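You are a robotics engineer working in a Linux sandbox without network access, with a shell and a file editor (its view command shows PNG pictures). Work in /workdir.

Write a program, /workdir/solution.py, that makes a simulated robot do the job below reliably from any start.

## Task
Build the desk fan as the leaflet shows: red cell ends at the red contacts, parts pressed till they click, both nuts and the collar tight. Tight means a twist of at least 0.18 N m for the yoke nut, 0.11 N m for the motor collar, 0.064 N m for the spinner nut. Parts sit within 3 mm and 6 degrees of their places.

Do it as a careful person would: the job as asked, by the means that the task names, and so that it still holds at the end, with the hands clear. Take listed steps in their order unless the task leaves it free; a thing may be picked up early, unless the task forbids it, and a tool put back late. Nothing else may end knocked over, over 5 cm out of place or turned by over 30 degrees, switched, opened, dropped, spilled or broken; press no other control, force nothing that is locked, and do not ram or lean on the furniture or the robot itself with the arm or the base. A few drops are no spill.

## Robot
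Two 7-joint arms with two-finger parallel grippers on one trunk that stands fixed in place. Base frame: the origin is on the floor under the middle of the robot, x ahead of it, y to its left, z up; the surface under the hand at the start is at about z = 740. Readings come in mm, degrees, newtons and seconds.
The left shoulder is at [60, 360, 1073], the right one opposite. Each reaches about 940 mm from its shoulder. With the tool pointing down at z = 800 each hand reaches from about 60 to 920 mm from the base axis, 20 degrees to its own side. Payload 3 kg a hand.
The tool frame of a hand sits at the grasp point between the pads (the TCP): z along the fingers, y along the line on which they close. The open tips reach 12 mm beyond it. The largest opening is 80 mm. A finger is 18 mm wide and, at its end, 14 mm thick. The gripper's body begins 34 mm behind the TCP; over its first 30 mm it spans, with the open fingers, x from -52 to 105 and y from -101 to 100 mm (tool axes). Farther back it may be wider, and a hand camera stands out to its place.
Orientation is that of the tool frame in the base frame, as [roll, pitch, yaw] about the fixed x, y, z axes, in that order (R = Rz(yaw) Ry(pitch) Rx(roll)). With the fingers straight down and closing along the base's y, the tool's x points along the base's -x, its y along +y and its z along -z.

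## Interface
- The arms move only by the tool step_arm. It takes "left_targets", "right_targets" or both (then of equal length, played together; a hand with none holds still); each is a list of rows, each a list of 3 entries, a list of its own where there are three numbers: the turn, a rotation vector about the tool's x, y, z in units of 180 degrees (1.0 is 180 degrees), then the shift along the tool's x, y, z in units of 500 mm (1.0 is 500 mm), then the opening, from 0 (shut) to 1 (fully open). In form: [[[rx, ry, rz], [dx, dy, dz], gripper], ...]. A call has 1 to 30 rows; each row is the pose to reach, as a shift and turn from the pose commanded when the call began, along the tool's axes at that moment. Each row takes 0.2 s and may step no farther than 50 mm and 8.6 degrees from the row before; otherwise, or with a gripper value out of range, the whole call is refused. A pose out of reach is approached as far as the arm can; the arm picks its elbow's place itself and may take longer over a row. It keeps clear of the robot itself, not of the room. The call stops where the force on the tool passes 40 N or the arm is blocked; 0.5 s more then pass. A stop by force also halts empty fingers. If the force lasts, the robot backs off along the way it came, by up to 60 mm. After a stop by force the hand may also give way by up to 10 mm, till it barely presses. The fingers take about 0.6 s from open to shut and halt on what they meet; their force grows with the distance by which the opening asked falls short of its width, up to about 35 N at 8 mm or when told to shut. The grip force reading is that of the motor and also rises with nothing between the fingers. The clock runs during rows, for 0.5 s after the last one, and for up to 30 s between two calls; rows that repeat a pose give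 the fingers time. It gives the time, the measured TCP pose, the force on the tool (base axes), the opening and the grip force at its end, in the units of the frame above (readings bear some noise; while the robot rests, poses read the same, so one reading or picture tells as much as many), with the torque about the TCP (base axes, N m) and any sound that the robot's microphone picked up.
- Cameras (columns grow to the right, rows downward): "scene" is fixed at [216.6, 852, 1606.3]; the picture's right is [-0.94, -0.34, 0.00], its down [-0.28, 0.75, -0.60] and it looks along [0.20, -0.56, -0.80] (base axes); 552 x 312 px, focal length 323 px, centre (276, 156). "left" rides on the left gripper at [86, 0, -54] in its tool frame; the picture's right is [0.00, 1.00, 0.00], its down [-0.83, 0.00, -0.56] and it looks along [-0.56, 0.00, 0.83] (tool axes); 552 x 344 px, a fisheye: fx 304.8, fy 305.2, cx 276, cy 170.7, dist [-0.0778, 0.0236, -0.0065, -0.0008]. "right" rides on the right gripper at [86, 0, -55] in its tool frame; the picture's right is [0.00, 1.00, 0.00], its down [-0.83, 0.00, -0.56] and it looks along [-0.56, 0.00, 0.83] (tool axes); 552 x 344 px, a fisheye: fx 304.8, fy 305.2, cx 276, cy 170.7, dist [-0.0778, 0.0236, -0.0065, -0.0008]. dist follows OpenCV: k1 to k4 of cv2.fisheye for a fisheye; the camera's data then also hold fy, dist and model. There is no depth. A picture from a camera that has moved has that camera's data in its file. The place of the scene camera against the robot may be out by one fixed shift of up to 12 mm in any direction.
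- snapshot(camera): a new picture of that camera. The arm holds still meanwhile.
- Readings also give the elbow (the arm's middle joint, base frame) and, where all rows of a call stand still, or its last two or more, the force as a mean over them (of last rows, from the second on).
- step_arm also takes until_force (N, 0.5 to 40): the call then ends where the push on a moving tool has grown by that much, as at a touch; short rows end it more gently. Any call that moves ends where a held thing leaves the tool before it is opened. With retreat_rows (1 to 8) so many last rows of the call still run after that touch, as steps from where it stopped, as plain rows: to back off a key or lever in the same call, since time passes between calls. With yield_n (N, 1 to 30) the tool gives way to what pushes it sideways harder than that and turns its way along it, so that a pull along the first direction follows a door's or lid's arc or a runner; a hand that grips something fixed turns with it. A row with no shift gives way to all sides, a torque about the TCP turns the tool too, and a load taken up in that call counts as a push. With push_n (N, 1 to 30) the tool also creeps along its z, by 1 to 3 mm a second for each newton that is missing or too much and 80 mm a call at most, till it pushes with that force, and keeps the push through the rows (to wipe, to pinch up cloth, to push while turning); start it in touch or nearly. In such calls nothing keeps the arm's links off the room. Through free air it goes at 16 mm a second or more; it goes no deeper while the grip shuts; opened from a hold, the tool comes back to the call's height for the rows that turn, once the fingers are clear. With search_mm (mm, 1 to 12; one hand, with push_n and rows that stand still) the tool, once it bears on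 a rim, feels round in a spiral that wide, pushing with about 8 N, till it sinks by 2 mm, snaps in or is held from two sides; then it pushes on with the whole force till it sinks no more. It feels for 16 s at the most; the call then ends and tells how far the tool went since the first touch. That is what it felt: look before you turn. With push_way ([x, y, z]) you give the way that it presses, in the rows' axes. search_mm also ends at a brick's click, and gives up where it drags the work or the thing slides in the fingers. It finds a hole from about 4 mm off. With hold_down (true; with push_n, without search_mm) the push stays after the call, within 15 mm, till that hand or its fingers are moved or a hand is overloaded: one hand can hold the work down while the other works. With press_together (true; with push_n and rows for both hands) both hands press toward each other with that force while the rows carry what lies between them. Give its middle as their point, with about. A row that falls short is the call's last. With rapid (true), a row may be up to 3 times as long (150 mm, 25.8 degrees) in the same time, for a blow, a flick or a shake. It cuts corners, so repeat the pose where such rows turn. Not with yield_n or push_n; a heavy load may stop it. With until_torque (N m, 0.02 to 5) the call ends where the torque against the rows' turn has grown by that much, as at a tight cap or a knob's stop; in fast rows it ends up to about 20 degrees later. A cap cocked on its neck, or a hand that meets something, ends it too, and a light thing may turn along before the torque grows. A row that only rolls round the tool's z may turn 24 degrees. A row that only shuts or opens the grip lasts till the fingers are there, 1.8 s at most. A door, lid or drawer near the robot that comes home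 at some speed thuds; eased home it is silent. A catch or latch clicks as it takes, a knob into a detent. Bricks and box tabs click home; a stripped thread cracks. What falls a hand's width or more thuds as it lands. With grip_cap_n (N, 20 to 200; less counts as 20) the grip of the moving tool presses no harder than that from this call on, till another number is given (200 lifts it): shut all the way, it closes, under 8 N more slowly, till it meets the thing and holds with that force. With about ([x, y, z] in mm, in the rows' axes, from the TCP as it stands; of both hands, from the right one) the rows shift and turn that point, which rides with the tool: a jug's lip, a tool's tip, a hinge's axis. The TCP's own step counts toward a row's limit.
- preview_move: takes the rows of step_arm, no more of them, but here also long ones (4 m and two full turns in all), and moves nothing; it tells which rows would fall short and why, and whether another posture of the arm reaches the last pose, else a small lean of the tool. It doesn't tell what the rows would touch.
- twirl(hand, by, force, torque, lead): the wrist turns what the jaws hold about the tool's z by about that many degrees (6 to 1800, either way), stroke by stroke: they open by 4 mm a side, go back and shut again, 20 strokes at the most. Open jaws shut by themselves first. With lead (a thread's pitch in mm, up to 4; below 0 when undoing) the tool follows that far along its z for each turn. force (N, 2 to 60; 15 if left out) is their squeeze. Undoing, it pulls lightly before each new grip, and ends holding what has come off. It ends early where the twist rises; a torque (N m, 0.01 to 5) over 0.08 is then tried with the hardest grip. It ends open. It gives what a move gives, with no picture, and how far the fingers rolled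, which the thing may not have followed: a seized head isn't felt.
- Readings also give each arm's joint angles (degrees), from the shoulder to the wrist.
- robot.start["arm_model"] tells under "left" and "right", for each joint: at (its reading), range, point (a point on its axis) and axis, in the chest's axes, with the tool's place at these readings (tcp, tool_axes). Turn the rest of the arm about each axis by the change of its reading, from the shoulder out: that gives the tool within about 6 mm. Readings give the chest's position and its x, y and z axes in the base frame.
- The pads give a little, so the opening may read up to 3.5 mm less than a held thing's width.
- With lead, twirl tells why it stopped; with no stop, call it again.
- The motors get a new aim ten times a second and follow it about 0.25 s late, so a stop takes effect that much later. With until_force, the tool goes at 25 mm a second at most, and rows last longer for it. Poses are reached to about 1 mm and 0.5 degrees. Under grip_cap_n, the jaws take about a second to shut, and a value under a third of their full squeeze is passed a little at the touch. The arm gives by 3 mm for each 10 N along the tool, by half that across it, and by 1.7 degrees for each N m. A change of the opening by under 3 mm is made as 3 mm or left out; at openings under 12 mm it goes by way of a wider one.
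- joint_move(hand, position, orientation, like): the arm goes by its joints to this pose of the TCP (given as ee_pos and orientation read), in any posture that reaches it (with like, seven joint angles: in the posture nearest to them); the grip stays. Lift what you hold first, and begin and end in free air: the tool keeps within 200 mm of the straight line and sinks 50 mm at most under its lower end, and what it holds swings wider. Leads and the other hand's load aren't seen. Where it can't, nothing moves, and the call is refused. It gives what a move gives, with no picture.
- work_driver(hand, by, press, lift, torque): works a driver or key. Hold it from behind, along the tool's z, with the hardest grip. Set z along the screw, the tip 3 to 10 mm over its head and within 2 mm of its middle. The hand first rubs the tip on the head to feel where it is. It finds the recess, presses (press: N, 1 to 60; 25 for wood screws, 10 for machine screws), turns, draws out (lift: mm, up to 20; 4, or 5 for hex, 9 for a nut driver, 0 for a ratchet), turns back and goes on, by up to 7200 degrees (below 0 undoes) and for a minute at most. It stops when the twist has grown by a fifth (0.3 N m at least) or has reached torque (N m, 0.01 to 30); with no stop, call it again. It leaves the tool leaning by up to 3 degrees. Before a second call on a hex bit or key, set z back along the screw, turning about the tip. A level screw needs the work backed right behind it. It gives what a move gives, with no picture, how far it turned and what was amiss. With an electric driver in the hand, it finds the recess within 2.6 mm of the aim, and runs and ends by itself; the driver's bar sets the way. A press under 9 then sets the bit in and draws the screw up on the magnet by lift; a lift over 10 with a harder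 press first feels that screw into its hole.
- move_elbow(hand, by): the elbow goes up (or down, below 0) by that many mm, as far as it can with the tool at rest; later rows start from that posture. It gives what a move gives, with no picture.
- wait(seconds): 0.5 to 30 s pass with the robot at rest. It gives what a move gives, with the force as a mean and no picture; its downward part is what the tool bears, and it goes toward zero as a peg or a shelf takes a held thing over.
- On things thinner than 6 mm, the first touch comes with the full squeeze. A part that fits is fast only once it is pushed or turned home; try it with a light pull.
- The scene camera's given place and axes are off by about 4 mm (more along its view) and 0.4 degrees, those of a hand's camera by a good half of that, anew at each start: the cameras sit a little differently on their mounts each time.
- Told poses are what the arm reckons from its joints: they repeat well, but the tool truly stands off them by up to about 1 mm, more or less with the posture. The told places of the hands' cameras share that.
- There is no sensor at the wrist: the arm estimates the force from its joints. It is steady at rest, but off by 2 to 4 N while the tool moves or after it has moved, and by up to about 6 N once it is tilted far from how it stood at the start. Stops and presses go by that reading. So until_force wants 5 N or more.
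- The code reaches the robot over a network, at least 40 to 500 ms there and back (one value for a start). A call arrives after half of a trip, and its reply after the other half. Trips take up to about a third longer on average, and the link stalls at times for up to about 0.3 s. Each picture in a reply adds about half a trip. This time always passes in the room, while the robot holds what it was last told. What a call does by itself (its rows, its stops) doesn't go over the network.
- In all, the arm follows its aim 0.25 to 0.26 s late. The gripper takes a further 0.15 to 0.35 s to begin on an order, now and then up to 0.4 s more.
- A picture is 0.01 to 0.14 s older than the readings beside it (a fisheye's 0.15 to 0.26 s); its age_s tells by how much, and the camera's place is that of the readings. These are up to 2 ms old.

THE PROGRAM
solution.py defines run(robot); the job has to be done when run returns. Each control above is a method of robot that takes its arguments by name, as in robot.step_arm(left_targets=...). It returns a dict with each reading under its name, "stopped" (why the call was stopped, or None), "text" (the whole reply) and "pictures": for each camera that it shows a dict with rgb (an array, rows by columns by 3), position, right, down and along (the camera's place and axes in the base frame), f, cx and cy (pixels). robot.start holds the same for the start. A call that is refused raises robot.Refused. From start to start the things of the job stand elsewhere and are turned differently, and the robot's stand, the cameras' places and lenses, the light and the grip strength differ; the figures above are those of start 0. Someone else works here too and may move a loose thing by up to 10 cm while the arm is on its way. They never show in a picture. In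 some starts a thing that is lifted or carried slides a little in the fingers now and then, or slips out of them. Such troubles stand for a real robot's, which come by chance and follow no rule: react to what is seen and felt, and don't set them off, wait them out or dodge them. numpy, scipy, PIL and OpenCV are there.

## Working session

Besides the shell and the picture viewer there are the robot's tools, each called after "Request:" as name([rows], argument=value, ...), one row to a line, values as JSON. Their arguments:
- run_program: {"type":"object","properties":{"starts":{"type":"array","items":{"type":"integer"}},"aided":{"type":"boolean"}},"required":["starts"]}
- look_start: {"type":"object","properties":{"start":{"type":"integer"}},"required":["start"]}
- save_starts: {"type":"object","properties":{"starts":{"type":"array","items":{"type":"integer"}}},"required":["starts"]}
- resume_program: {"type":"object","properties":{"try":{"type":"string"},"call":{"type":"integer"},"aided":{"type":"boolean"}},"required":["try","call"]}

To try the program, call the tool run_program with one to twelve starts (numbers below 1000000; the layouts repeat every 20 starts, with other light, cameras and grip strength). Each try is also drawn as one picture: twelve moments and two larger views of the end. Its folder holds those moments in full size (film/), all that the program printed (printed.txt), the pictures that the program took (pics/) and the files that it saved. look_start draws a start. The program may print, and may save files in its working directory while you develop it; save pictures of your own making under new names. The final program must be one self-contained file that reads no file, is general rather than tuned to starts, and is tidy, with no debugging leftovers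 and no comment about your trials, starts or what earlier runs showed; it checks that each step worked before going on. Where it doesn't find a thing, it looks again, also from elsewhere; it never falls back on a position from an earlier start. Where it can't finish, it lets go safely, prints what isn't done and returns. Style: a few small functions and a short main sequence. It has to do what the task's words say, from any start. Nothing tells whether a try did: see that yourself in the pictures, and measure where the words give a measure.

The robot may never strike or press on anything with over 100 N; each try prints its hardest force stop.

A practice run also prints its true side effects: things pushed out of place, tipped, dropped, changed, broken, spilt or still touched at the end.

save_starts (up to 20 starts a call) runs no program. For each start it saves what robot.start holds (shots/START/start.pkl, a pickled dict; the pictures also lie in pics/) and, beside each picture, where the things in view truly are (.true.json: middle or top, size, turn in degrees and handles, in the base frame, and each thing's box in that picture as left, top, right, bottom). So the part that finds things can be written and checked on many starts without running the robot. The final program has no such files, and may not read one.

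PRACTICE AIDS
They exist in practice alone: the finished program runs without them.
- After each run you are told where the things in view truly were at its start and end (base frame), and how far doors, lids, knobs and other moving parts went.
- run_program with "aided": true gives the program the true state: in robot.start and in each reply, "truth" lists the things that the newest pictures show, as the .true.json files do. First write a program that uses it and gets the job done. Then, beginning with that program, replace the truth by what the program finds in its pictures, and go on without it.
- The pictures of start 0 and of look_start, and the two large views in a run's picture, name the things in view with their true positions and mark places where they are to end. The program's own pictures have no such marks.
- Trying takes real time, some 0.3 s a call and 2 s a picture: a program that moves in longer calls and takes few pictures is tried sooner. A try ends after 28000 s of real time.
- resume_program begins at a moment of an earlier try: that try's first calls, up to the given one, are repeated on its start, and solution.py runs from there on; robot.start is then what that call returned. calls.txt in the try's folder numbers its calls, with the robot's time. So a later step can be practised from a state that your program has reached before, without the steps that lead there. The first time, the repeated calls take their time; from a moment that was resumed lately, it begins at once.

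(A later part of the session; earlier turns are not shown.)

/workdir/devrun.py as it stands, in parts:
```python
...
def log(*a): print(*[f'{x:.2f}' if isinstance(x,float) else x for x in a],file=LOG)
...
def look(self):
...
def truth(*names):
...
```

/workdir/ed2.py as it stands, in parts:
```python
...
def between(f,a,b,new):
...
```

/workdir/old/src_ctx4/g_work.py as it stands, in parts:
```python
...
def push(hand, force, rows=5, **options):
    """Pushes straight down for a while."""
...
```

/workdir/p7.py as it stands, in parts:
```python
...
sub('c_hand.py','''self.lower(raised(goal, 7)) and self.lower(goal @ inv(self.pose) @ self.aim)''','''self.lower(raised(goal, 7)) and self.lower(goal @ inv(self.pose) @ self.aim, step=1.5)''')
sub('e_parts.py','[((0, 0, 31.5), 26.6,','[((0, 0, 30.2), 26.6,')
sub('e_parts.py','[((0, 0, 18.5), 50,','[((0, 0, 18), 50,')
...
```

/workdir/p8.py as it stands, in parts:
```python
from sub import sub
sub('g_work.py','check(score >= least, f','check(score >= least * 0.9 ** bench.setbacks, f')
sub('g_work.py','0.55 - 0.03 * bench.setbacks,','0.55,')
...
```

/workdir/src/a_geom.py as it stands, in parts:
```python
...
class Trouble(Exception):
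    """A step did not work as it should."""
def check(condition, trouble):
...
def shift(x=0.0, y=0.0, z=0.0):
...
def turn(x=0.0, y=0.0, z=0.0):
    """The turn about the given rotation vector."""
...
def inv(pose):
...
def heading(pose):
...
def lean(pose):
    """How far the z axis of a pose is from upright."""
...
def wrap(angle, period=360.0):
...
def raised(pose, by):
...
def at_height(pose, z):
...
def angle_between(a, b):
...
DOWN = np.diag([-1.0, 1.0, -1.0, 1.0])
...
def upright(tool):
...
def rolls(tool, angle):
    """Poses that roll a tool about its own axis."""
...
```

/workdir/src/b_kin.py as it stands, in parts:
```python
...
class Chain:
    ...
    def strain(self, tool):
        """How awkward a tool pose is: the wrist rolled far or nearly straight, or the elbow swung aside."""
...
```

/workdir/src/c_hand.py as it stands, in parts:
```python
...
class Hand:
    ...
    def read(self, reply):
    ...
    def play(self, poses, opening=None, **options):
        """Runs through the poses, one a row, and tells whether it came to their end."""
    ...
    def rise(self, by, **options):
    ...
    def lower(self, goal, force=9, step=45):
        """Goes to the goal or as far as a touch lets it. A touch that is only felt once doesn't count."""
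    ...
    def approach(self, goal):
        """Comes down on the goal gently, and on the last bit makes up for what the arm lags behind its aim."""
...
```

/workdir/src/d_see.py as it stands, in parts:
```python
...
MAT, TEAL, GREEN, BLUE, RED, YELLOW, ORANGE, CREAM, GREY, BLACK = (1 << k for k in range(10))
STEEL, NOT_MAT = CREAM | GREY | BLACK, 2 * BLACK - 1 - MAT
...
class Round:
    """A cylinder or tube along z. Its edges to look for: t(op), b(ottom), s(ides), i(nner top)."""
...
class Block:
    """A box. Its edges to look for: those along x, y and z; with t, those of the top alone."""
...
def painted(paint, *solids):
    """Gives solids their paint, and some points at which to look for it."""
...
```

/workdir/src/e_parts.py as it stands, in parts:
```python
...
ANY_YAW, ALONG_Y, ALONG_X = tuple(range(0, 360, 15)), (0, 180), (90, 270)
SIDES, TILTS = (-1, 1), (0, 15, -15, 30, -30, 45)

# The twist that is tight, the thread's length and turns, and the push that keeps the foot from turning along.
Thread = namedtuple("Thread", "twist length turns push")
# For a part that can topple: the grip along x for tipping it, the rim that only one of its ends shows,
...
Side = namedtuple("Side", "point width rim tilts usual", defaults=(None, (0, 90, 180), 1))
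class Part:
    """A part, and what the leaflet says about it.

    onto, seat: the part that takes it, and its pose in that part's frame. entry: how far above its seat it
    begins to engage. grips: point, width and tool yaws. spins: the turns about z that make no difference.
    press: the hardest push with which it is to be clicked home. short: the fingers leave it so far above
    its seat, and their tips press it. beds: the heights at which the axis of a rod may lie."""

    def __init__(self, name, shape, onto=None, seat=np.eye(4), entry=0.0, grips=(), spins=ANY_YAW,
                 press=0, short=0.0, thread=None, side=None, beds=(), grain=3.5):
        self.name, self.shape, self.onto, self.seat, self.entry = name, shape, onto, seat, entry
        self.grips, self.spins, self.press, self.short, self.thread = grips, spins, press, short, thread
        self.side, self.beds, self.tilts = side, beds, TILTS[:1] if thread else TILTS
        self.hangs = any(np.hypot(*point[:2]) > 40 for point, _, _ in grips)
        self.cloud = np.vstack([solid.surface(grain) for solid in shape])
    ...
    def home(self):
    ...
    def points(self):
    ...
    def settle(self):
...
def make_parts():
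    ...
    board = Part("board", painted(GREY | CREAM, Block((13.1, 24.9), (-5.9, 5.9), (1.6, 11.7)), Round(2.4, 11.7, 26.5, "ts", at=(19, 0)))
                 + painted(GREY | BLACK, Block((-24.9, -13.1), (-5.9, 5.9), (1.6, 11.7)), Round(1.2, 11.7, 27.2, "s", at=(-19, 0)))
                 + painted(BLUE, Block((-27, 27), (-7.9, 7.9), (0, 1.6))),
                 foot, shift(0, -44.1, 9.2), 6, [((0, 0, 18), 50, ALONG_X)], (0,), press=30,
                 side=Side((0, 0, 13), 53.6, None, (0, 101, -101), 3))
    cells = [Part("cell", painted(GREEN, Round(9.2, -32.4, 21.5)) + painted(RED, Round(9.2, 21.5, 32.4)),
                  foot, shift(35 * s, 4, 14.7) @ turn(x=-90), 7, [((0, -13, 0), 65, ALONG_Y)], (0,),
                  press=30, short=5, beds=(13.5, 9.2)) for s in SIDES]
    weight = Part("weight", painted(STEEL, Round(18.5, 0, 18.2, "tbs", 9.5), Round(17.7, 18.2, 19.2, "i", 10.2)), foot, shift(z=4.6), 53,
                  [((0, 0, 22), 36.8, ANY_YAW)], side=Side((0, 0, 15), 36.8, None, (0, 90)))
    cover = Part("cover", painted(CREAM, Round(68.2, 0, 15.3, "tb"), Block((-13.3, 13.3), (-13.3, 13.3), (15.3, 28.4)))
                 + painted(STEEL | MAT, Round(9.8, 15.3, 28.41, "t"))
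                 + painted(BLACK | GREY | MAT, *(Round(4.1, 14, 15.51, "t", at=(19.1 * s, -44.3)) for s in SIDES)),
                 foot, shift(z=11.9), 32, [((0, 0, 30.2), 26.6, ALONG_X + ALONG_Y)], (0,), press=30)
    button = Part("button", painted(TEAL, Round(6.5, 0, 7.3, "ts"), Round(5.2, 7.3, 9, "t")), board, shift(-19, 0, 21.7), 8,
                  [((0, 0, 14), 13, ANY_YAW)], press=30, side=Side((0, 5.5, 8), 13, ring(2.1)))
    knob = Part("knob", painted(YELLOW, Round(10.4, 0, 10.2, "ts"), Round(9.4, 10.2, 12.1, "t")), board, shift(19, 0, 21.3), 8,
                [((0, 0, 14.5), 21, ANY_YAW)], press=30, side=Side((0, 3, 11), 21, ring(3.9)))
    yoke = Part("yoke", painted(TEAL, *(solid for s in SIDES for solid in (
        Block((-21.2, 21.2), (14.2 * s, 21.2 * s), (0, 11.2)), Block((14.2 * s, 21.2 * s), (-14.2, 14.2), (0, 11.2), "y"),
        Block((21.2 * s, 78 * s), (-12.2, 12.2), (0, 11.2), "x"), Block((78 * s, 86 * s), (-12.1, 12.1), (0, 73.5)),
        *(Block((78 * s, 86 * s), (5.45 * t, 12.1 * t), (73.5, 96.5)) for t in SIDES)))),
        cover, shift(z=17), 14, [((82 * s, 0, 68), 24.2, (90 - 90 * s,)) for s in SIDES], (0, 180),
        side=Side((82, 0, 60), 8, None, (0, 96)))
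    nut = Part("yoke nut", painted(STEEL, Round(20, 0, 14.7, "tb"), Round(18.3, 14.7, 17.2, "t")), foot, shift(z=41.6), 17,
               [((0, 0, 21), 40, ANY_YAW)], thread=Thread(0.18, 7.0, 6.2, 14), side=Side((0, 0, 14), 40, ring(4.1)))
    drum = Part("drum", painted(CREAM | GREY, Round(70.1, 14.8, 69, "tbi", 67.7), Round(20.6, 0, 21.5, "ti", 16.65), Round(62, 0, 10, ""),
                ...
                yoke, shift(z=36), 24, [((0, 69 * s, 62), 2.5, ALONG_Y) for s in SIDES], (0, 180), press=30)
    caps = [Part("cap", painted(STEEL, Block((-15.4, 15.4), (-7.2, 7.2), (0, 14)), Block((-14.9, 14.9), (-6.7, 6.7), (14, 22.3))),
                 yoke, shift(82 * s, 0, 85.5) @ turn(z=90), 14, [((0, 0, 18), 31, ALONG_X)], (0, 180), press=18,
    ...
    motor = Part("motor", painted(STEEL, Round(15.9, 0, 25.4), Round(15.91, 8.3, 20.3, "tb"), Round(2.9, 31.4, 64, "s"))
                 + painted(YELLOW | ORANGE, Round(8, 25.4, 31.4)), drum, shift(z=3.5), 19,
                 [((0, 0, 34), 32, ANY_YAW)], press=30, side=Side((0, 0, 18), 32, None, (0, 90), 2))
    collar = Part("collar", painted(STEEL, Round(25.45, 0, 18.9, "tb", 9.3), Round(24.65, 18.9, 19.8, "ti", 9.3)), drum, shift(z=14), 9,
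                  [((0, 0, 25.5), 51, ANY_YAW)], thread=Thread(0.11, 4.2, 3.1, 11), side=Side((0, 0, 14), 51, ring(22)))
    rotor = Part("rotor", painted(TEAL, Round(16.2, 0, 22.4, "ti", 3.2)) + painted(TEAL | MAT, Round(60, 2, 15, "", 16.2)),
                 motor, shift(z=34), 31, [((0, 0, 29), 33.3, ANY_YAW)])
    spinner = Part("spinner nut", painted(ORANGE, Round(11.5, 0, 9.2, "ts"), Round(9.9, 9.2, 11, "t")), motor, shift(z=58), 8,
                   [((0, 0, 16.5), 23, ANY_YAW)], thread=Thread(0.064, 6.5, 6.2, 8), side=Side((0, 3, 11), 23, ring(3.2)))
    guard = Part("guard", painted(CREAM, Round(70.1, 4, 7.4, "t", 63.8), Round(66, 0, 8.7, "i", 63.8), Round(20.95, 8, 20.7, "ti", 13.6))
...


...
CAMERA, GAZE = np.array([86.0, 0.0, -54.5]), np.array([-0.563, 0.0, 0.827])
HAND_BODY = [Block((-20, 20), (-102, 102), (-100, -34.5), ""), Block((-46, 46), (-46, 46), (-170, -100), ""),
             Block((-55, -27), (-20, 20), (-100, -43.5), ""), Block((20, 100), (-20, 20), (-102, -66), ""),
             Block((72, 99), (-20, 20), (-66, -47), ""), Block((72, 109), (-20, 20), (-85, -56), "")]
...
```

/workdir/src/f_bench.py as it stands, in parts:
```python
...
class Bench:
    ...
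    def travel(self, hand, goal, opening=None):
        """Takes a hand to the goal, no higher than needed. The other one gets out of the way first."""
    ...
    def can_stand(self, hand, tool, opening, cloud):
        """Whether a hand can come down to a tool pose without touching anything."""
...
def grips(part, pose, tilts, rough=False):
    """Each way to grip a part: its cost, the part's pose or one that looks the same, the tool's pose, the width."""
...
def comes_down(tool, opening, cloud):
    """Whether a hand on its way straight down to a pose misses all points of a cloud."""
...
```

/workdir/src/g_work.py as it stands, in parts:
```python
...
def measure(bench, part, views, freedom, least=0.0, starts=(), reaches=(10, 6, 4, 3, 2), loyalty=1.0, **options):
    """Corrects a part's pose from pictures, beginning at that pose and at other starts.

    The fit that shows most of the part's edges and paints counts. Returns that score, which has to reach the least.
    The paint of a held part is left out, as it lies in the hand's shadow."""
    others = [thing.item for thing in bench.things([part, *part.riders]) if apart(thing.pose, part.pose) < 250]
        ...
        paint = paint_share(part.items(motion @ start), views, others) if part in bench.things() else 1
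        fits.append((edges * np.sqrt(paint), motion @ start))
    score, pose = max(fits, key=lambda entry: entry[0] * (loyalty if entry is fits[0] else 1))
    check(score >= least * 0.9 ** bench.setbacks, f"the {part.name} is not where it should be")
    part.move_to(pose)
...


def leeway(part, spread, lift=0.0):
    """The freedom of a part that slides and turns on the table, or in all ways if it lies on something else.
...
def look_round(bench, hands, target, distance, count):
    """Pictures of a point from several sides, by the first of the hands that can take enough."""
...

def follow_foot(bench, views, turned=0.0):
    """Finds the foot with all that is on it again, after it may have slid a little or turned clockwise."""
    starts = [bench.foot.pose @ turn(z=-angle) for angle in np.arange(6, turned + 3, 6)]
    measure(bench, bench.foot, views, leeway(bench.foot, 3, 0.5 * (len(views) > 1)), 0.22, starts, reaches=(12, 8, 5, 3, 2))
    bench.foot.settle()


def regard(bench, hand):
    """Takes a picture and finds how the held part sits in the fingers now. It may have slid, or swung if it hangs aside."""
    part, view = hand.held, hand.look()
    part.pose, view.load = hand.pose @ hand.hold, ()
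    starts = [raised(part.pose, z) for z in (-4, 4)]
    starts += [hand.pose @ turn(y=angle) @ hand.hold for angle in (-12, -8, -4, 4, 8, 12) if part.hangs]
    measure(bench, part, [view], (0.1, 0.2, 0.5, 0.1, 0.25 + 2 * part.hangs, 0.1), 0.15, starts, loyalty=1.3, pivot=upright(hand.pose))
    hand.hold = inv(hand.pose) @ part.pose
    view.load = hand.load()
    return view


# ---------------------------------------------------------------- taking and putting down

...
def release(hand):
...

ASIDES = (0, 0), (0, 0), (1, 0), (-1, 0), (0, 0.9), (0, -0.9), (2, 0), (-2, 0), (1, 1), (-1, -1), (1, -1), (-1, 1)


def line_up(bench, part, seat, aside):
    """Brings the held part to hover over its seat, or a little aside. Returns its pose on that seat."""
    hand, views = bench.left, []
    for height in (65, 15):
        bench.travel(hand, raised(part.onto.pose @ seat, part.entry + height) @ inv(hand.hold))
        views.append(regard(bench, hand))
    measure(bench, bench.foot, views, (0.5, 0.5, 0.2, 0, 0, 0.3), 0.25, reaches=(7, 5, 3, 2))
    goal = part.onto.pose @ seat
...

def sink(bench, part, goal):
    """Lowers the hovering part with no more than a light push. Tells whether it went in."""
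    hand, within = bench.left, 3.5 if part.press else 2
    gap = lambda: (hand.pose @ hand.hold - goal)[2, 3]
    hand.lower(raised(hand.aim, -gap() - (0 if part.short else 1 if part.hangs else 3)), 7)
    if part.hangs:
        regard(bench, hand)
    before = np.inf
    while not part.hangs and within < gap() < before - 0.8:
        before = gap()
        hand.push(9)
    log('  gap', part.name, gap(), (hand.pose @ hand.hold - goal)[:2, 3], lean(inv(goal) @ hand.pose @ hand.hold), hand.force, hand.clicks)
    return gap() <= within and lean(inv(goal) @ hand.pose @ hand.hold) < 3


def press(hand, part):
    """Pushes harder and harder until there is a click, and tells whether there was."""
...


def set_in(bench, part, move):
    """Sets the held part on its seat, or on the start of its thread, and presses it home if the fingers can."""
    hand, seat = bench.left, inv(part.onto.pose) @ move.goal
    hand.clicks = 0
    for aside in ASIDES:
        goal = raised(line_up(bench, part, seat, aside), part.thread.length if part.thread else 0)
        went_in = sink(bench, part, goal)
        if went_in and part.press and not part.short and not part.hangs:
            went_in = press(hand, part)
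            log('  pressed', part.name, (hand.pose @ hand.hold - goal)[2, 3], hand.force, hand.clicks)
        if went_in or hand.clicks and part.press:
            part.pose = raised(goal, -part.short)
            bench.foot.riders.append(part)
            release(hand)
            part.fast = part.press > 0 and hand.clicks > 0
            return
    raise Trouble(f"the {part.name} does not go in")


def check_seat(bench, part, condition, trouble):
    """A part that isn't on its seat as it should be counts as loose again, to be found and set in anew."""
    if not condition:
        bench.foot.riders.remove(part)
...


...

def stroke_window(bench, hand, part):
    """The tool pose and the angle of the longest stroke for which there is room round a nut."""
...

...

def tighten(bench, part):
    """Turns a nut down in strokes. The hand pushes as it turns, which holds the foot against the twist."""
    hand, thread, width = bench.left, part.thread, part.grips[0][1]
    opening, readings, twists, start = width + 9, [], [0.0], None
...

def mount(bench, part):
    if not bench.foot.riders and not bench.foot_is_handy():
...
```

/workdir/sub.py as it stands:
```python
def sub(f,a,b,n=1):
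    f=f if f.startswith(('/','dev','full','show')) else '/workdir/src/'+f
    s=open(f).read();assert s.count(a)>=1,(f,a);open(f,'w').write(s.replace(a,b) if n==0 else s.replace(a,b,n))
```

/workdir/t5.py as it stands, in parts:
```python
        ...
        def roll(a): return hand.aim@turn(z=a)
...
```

```bash
cd /workdir; python3 - <<'E'
from sub import sub
f='e_parts.py'
sub(f,'painted(STEEL, Round(18.5, 0, 18.2, "tbs", 9.5), Round(17.7, 18.2, 19.2, "i", 10.2))','painted(STEEL, Round(18.55, 0, 18, "tbsi", 9.3))')
sub(f,'''Round(68.2, 0, 15.3, "tb"), Block((-13.3, 13.3), (-13.3, 13.3), (15.3, 28.4)))
                 + painted(STEEL | MAT, Round(9.8, 15.3, 28.41, "t"))
                 + painted(BLACK | GREY | MAT, *(Round(4.1, 14, 15.51, "t", at=(19.1 * s, -44.3)) for s in SIDES)),
                 foot, shift(z=11.9), 32, [((0, 0, 30.2), 26.6, ALONG_X + ALONG_Y)]''','''Round(68.1, 0, 14.9, "tb"), Block((-13.15, 13.15), (-13.15, 13.15), (14.9, 27.8), "xyt"))
                 + painted(STEEL | MAT, Round(9.9, 14.9, 27.81, "t"))
                 + painted(BLACK | GREY | MAT, *(Round(4.1, 16.2, 16.5, "t", at=(19 * s, -44.05)) for s in SIDES)),
                 foot, shift(z=11.9), 32, [((0, 0, 30.2), 27.5, ALONG_X + ALONG_Y)]''')
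sub(f,'''board, shift(-19, 0, 21.7), 8,
                  [((0, 0, 14), 13, ANY_YAW)], press=30''','''board, shift(-19, 0, 21.7), 6.5,
                  [((0, 0, 13.5), 13, ANY_YAW)], press=18''')
sub(f,'''board, shift(19, 0, 21.3), 8,
                [((0, 0, 14.5), 21, ANY_YAW)], press=30''','''board, shift(19, 0, 21.3), 6.5,
                [((0, 0, 14), 21, ANY_YAW)], press=30''')
sub(f,'''        Block((-21.2, 21.2), (14.2 * s, 21.2 * s), (0, 11.2)), Block((14.2 * s, 21.2 * s), (-14.2, 14.2), (0, 11.2), "y"),
        Block((21.2 * s, 78 * s), (-12.2, 12.2), (0, 11.2), "x"), Block((78 * s, 86 * s), (-12.1, 12.1), (0, 73.5)),
        *(Block((78 * s, 86 * s), (5.45 * t, 12.1 * t), (73.5, 96.5)) for t in SIDES)))),''','''        Block((-21.2, 21.2), (14.3 * s, 21.2 * s), (0, 10.7)), Block((14.3 * s, 21.2 * s), (-14.3, 14.3), (0, 10.7), "y"),
        Block((21.2 * s, 78 * s), (-12.2, 12.2), (0, 10.7), "x"), Block((78 * s, 86 * s), (-12, 12), (0, 73.4)),
        *(Block((78 * s, 86 * s), (5.3 * t, 12 * t), (73.4, 95.3)) for t in SIDES)))),''')
sub(f,'Block((-15.4, 15.4), (-7.2, 7.2), (0, 14)), Block((-14.9, 14.9), (-6.7, 6.7), (14, 22.3))','Block((-15.5, 15.5), (-7.2, 7.2), (0, 12.9)), Block((-15.1, 15.1), (-6.9, 6.9), (12.9, 21))')
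sub(f,'''foot, shift(z=41.6), 17,
               [((0, 0, 21), 40, ANY_YAW)], thread=Thread(0.18, 7.0, 6.2, 14)''','''foot, shift(z=41.6), 10,
               [((0, 0, 15), 40, ANY_YAW)], short=7, thread=Thread(0.18, 6, 21, 12)''')
sub(f,'''drum, shift(z=3.5), 19,
                 [((0, 0, 34), 32, ANY_YAW)], press=30, side=Side((0, 0, 18), 32''','''drum, shift(z=3.5), 15.5,
                 [((0, 0, 31.2), 32, ANY_YAW)], press=30, short=3, side=Side((0, 0, 17), 32''')
sub(f,'''drum, shift(z=14), 9,
                  [((0, 0, 25.5), 51, ANY_YAW)], thread=Thread(0.11, 4.2, 3.1, 11)''','''drum, shift(z=14), 5,
                  [((0, 0, 21.5), 51, ANY_YAW)], short=4.2, thread=Thread(0.11, 3, 25.5, 7)''')
sub(f,'''motor, shift(z=58), 8,
                   [((0, 0, 16.5), 23, ANY_YAW)], thread=Thread(0.064, 6.5, 6.2, 8)''','''motor, shift(z=58), 2.5,
                   [((0, 0, 13.5), 23, ANY_YAW)], short=6, thread=Thread(0.064, 6, 16, 6)''')
sub(f,'''# The twist that is tight, the thread's length and turns, and the push that keeps the foot from turning along.
Thread = namedtuple("Thread", "twist length turns push")''','''# The twist that is tight, the thread's turns, the height of the grip for turning, and a push with which the
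# foot holds well over that twist before it slips on the mat.
Thread = namedtuple("Thread", "twist turns grip push")''')
sub(f,'''    press: the hardest push with which it is to be clicked home. short: the fingers leave it so far above
    its seat, and their tips press it. beds: the heights at which the axis of a rod may lie."""''','''    press: the hardest push with which it is to be clicked home. short: the fingers leave it so far above its
    seat, to be pressed or screwed down from there. beds: the heights at which the axis of a rod may lie."""''')
sub(f,'''HAND_BODY = [Block((-20, 20), (-102, 102), (-100, -34.5), ""), Block((-46, 46), (-46, 46), (-170, -100), ""),
             Block((-55, -27)''','''HAND_BODY = [Block((-20, 20), (-102, 102), (-68, -34.5), ""), Block((-30, 30), (-104, 104), (-125, -68), ""),
             Block((-46, 46), (-46, 46), (-170, -100), ""),
             Block((-55, -27)''')
f='g_work.py'
sub(f,'''    The fit that shows most of the part's edges and paints counts. Returns that score, which has to reach the least.
    The paint of a held part is left out, as it lies in the hand's shadow."""''','''    The fit that shows most of the part's edges and paints counts. Returns its score, which has to reach the least.
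    Paints fade in the hand's shadow, so clear edges make up for them, and those of a held part are left out."""''')
sub(f,'''        fits.append((edges * np.sqrt(paint), motion @ start))
    score, pose = max(fits, key=lambda entry: entry[0] * (loyalty if entry is fits[0] else 1))
''','''        fits.append((edges * np.sqrt(paint), edges, motion @ start))
    score, edges, pose = max(fits, key=lambda entry: entry[0] * (loyalty if entry is fits[0] else 1))
    score = max(score, edges ** 2)
''')
sub(f,'''def follow_foot(bench, views, turned=0.0):
    """Finds the foot with all that is on it again, after it may have slid a little or turned clockwise."""
    starts = [bench.foot.pose @ turn(z=-angle) for angle in np.arange(6, turned + 3, 6)]
    measure(bench, bench.foot, views, leeway(bench.foot, 3, 0.5 * (len(views) > 1)), 0.22, starts, reaches=(12, 8, 5, 3, 2))
    bench.foot.settle()


def regard(bench, hand):
    """Takes a picture and finds how the held part sits in the fingers now. It may have slid, or swung if it hangs aside."""
    part, view = hand.held, hand.look()
    part.pose, view.load = hand.pose @ hand.hold, ()
    starts = [raised(part.pose, z) for z in (-4, 4)]
    starts += [hand.pose @ turn(y=angle) @ hand.hold for angle in (-12, -8, -4, 4, 8, 12) if part.hangs]
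    measure(bench, part, [view], (0.1, 0.2, 0.5, 0.1, 0.25 + 2 * part.hangs, 0.1), 0.15, starts, loyalty=1.3, pivot=upright(hand.pose))
''','''def follow_foot(bench, views, turned=0.0):
    """Finds the foot with all that is on it again, after it may have slid a little, or turned clockwise by up to
    the given angle. Returns how far it did turn."""
    foot, before = bench.foot, bench.foot.pose
    starts = [before @ turn(z=-angle) for angle in np.arange(6, turned + 3, 6)]
    measure(bench, foot, views, leeway(foot, 3, 0.5 * (len(views) > 1)), 0.25, starts, reaches=(12, 8, 5, 3, 2))
    foot.settle()
    return heading(inv(foot.pose) @ before)


def regard(bench, hand, pushed=False):
    """Takes a picture and finds how the held part sits in the fingers now. It may have slid, and it may have swung
    round the pads if it hangs aside or was pushed against something."""
    part, view = hand.held, hand.look()
    part.pose, view.load = hand.pose @ hand.hold, ()
    pads, swings = hand.pose @ shift(z=2 if part.hangs else 8), part.hangs or pushed
    starts = [raised(part.pose, z) for z in (-4, 4)]
    starts += [pads @ turn(y=angle) @ inv(pads) @ part.pose for angle in (-12, -8, -4, 4, 8, 12) if swings]
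    measure(bench, part, [view], (0.1, 0.2, 0.5, 0.1, 0.25 + 2 * swings, 0.1), 0.15, starts, loyalty=1.2, pivot=upright(pads))
''')
sub(f,'''ASIDES = (0, 0), (0, 0), (1, 0), (-1, 0), (0, 0.9), (0, -0.9), (2, 0), (-2, 0), (1, 1), (-1, -1), (1, -1), (-1, 1)


def line_up(bench, part, seat, aside):
    """Brings the held part to hover over its seat, or a little aside. Returns its pose on that seat."""
    hand, views = bench.left, []
    for height in (65, 15):
        bench.travel(hand, raised(part.onto.pose @ seat, part.entry + height) @ inv(hand.hold))
        views.append(regard(bench, hand))
''','''ASIDES = (0, 0), (-0.8, 0), (0.8, 0), (0, 0.8), (0, -0.8), (0, 0), (-1.6, 0), (1.6, 0)


def line_up(bench, part, seat, aside, pushed):
    """Brings the held part to hover over its seat, or a little aside. Returns its pose on that seat."""
    hand, views = bench.left, []
    level = hand.hold
    for height in (65, 15):
        bench.travel(hand, raised(part.onto.pose @ seat, part.entry + height) @ inv(hand.hold))
        views.append(regard(bench, hand, pushed))
''')
E
python3 - <<'E'
import re
p='/workdir/src/g_work.py';s=open(p).read()
s=s.replace('    level = hand.hold\n','')
a=s.index('def sink(');b=s.index('def press(hand')
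s=s[:a]+'''def sink(bench, part, goal):
    """Lowers the hovering part with no more than a light push. Tells whether it went in."""
    hand, within = bench.left, 2 if part.thread else 3.5 if part.press else 5
    gap = lambda: (hand.pose @ hand.hold - goal)[2, 3]
    hand.lower(raised(hand.aim, -gap() - (0 if part.short and part.press else 1 if part.hangs else 3)), 7)
    if part.hangs:
        regard(bench, hand)
    before = np.inf
    while not part.hangs and within < gap() < before - 0.8:
        before = gap()
        hand.push(9)
    log('  gap', part.name, gap(), (hand.pose @ hand.hold - goal)[:2, 3], lean(inv(goal) @ hand.pose @ hand.hold), hand.force, hand.clicks)
    return gap() <= within and lean(inv(goal) @ hand.pose @ hand.hold) < 3


'''+s[b:]
a=s.index('def set_in(');b=s.index('def check_seat(')
s=s[:a]+'''def set_in(bench, part, move):
    """Sets the held part on its seat, or on the start of its thread, and presses it home if the fingers can."""
    hand, seat, first_hold = bench.left, inv(part.onto.pose) @ move.goal, bench.left.hold
    hand.clicks = 0
    for attempt, aside in enumerate(ASIDES):
        goal = line_up(bench, part, seat, aside, pushed=attempt > 0)
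        if not part.hangs and angle_between(first_hold, hand.hold) > 7:
            break
        went_in = sink(bench, part, goal)
        if went_in and part.press and not part.short and not part.hangs:
            went_in = press(hand, part)
            log('  pressed', part.name, (hand.pose @ hand.hold - goal)[2, 3], hand.force, hand.clicks)
        if went_in or hand.clicks and part.press:
            part.pose, part.turned = goal if part.thread else raised(goal, -part.short), 0.0
            bench.foot.riders.append(part)
            release(hand)
            part.fast = part.press > 0 and hand.clicks > 0
            return
    raise Trouble(f"the {part.name} does not go in")


'''+s[b:]
a=s.index('def stroke_window(');b=s.index('def mount(')
s=s[:a]+'''def stroke_window(bench, hand, part, opening):
    """The tool pose and the angle of the longest stroke for which there is room round a nut."""
    cloud, angles = bench.cloud([part]), np.arange(0, 360, 2)
    tools = [raised(part.home, part.thread.grip) @ DOWN @ turn(z=angle) for angle in angles]
    free = np.array([comes_down(raised(tool, -1.5), opening, cloud) for tool in tools])
    for stroke in (70, 46, 26, 22):
        room_for = ndimage.minimum_filter1d(free, stroke // 2 + 4, mode="wrap")
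        middles = [tools[k] for k in np.flatnonzero(room_for & np.roll(room_for, 1) | room_for & (stroke < 26))]
        middles = [tool for tool in middles if hand.chain.strain(tool) < np.inf]
        for middle in sorted(middles, key=hand.chain.strain):
            ends = [middle @ turn(z=side * stroke / 2) for side in SIDES]
            if all(bench.can_stand(hand, end, opening, cloud) for end in ends):
                return ends[0], stroke
    raise Trouble(f"there is no room to turn the {part.name}")


def turn_nut(bench, part, twists):
    """Turns a nut by up to six strokes, pushing as it turns, and notes the twist after each. Near the thread's end, or
    where the twist rises, the foot may have turned along, so the hand lifts off. Returns the last stroke's angle."""
    hand, thread, width = bench.left, part.thread, part.grips[0][1]
    opening = width + 9
    start, widest = stroke_window(bench, hand, part, opening)
    bench.travel(hand, raised(start, 70), opening)
    check(hand.approach(start), f"the fingers met something on their way to the {part.name}")
    for count in range(1, 7):
        angle = min(widest, max(26, 360 * (thread.turns - part.turned)))
        hand.play([hand.aim] * 5 + rolls(hand.aim, angle), 0, push_n=thread.push)
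        check(abs(hand.width - width) < 4, f"the fingers missed the {part.name}")
        part.turned += angle / 360
        twists.append(hand.torque[2])
        log('  stroke', count, angle, 'Tz', twists[-1], twists[-1] - np.median(twists), 'z', hand.pose[2, 3] - start[2, 3], hand.force, hand.width)
        eased = hand.eased()
        if count == 6 or part.turned > thread.turns - 0.2 or twists[-1] > np.median(twists) + 0.2:
            break
        back = rolls(eased, -angle)
        back += between(back[-1], start)
        hand.play([eased] * 2 + back, [0] + [opening] * (len(back) + 1))
    hand.play([eased] * 2, [0, opening])
    hand.rise(70, rest=2)
    return angle


def tighten(bench, part):
    """Screws a nut down till it has twice shown that it is tight: by its twist, or by turning the pressed foot along."""
    twists, proofs = [], 0
    for _ in range(45):
        angle = turn_nut(bench, part, twists)
        view = bench.left.look()
        slip = follow_foot(bench, [view], angle + 6)
        proofs = proofs + 1 if slip > 3 or twists[-1] > np.median(twists) + part.thread.twist + 0.2 else proofs
        measure(bench, part, [view], (0, 0, 2, 0, 0, 0), reaches=(6, 4, 3, 2))
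        log('  height', (part.pose - part.home)[2, 3], part.turned, slip, proofs); truth(part.name, 'foot')
        if proofs == 2:
            check((part.pose - part.home)[2, 3] < 2, f"the {part.name} is tight before it is down")
            part.pose, part.fast = part.home, True
            return
    raise Trouble(f"the {part.name} does not get tight")


def confirm(bench, part):
    """Looks at the fan as it is now, to follow the foot and to see that a part that is still free is on its seat."""
    target = np.r_[bench.foot.pose[:2, 3], bench.foot.points()[:, 2].max() - 25]
    views = look_round(bench, [bench.left], target, 185, 2)
    follow_foot(bench, views)
    if not part.fast:
        height = part.pose[2, 3]
        score = measure(bench, part, views, (1, 1, 1, 0, 0, 1.0 * (part.spins != ANY_YAW)), reaches=(5, 3, 2))
        off = (part.pose - part.home)[:3, 3]
        log('  seat', part.name, off, round(wrap(heading(inv(part.home) @ part.pose), 180), 1))
        check_seat(bench, part, score > 0.22 and np.hypot(*off[:2]) < 2.2 and off[2] < part.short + 2.5, f"the {part.name} is not on its seat")
        part.pose = at_height(part.pose, height)


'''+s[b:]
s=s.replace('''        tighten(bench, part)
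        part.pose = part.home
        confirm''','''        tighten(bench, part)
        confirm''')
open(p,'w').write(s)
E
grep -h -E ' seat ' runs/039_*/log.txt | sed 's/\[ */[/' | awk '{$NF="";print}' | sort | awk '{k=$2; if($3!~/^\[/)k=k" "$3; s[k]=s[k]" "substr($0,index($0,"["))} END{for(k in s) print k, s[k]}' | sed 's/  */ /g' | cut -c1-420; grep -h -E 'gap (yoke nut|collar|spinner|rotor|badge|cell|drum)' runs/039_*/log.txt | awk '{k=$2;v=$3; if($3=="nut"){v=$4}; s[k]=s[k]" "sprintf("%.1f",v)} END{for(k in s) print k, s[k]}'
```

```text
rotor [-0. 0.8 -1.2] [-0.1 -0.2 -1.8] [-0.2 -0.3 -1.8] [-0.3 0.2 -2. ] [-0.4 0.3 -2. ] [-0.5 -0.1 -1.5] [0.1 0.7 -1.3] 
yoke [-0. -0.2 0. ] [-0.1 -0.1 0. ] [-0.1 -0.1 0.1] [-0.1 0.2 -0.2] [-0.2 -0.1 0.1] [0. -0. 0.4] [0. 0.1 -0.1] [0. 0.1 -0.4] [0.1 -0.1 0.6] [0.1 0.1 -0.3] [0.1 0.1 0.1] [0.1 0.1 0.4] [0.2 0. -0.2] [0.2 0. 0. ] [0.3 -0. -0.4] 
yoke nut [-0. -0.4 -1.4] [-0. 0. 6.2] [-0. 0.2 6. ] [-0.1 -0. -1.5] [-0.1 -0.2 -1.3] [-0.1 -0.2 6.3] [-0.1 -0.4 6.1] [-0.2 -0. -2.3] [-0.2 -0.2 -1.2] [-0.3 -0.1 -2.5] [-0.3 -0.2 6. ] [-0.3 -0.4 6.2] [-0.3 0.1 -1.8] [-0.3 0.1 -2.1] [-0.4 0.1 -2.6] [-0.6 0.2 -2.1] [0. -0.2 -1.8] [0. 0. 5.8] [0.1 -0.1 6.6] [0.1 -0.2 -1.3] [0.1 -0.3 -1.3] [0.1 -0.3 5.9] [0.1 -0.5 6.6] [0.1 0. 6.4] [0.2 0.2 -1.3] [0.3 -0.1 -1.3] [0.3 -0.1
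weight [-0. 0.7 -0.5] [-0.1 -0.1 -0.9] [-0.3 0.7 -0.3] [-0.6 -0.4 -1. ] [-0.7 -0.3 -0.5] [0.1 0.3 -0.3] [0.3 0.7 -0.6] [0.4 0.2 -0.5] [0.6 -0.1 -0.7] [0.6 0.6 -0.3] [0.9 -0. -0.6] [0.9 0.4 -0.7] 
spinner nut [-0. -0.1 4. ] [-0.1 0.2 4. ] [-0.2 -0.1 3.7] [-0.3 -0. 3.9] [0.3 0.4 6.3] [0.6 0.3 7.4] [1.1 0.5 7.1] [1.4 0.1 6.5] 
collar [-0.1 -0.1 3.9] [-0.2 -0.2 4. ] [-0.4 0.3 4.3] [0.1 0.2 4.4] [0.2 -0.4 4.4] [0.4 0. 4.2] 
rotor  -0.9 -0.4 -0.1 0.1 1.6 -0.8
yoke  -0.3 0.1 -0.5 -0.1 -0.6 1.0 -0.2 -0.2 7.1 7.9 1.5 -0.8 1.6 -0.7
drum  0.8 0.9 -0.1 0.9 0.5 -0.1 3.4
cell  0.8 0.5 1.2 0.9 0.8 1.4 0.6 0.8 1.3 1.4 1.1 0.6 1.9 1.1 0.6 1.4 1.6 1.9 1.1 1.2 1.1 1.0 1.2 0.8
spinner  4.0 -0.6 1.9 3.5 -0.2 1.6 6.1 1.9 -0.6
badge  0.6 0.3 -0.2 -0.4
collar  -0.0 2.2 1.3 1.0 0.8 -0.2 0.1
```

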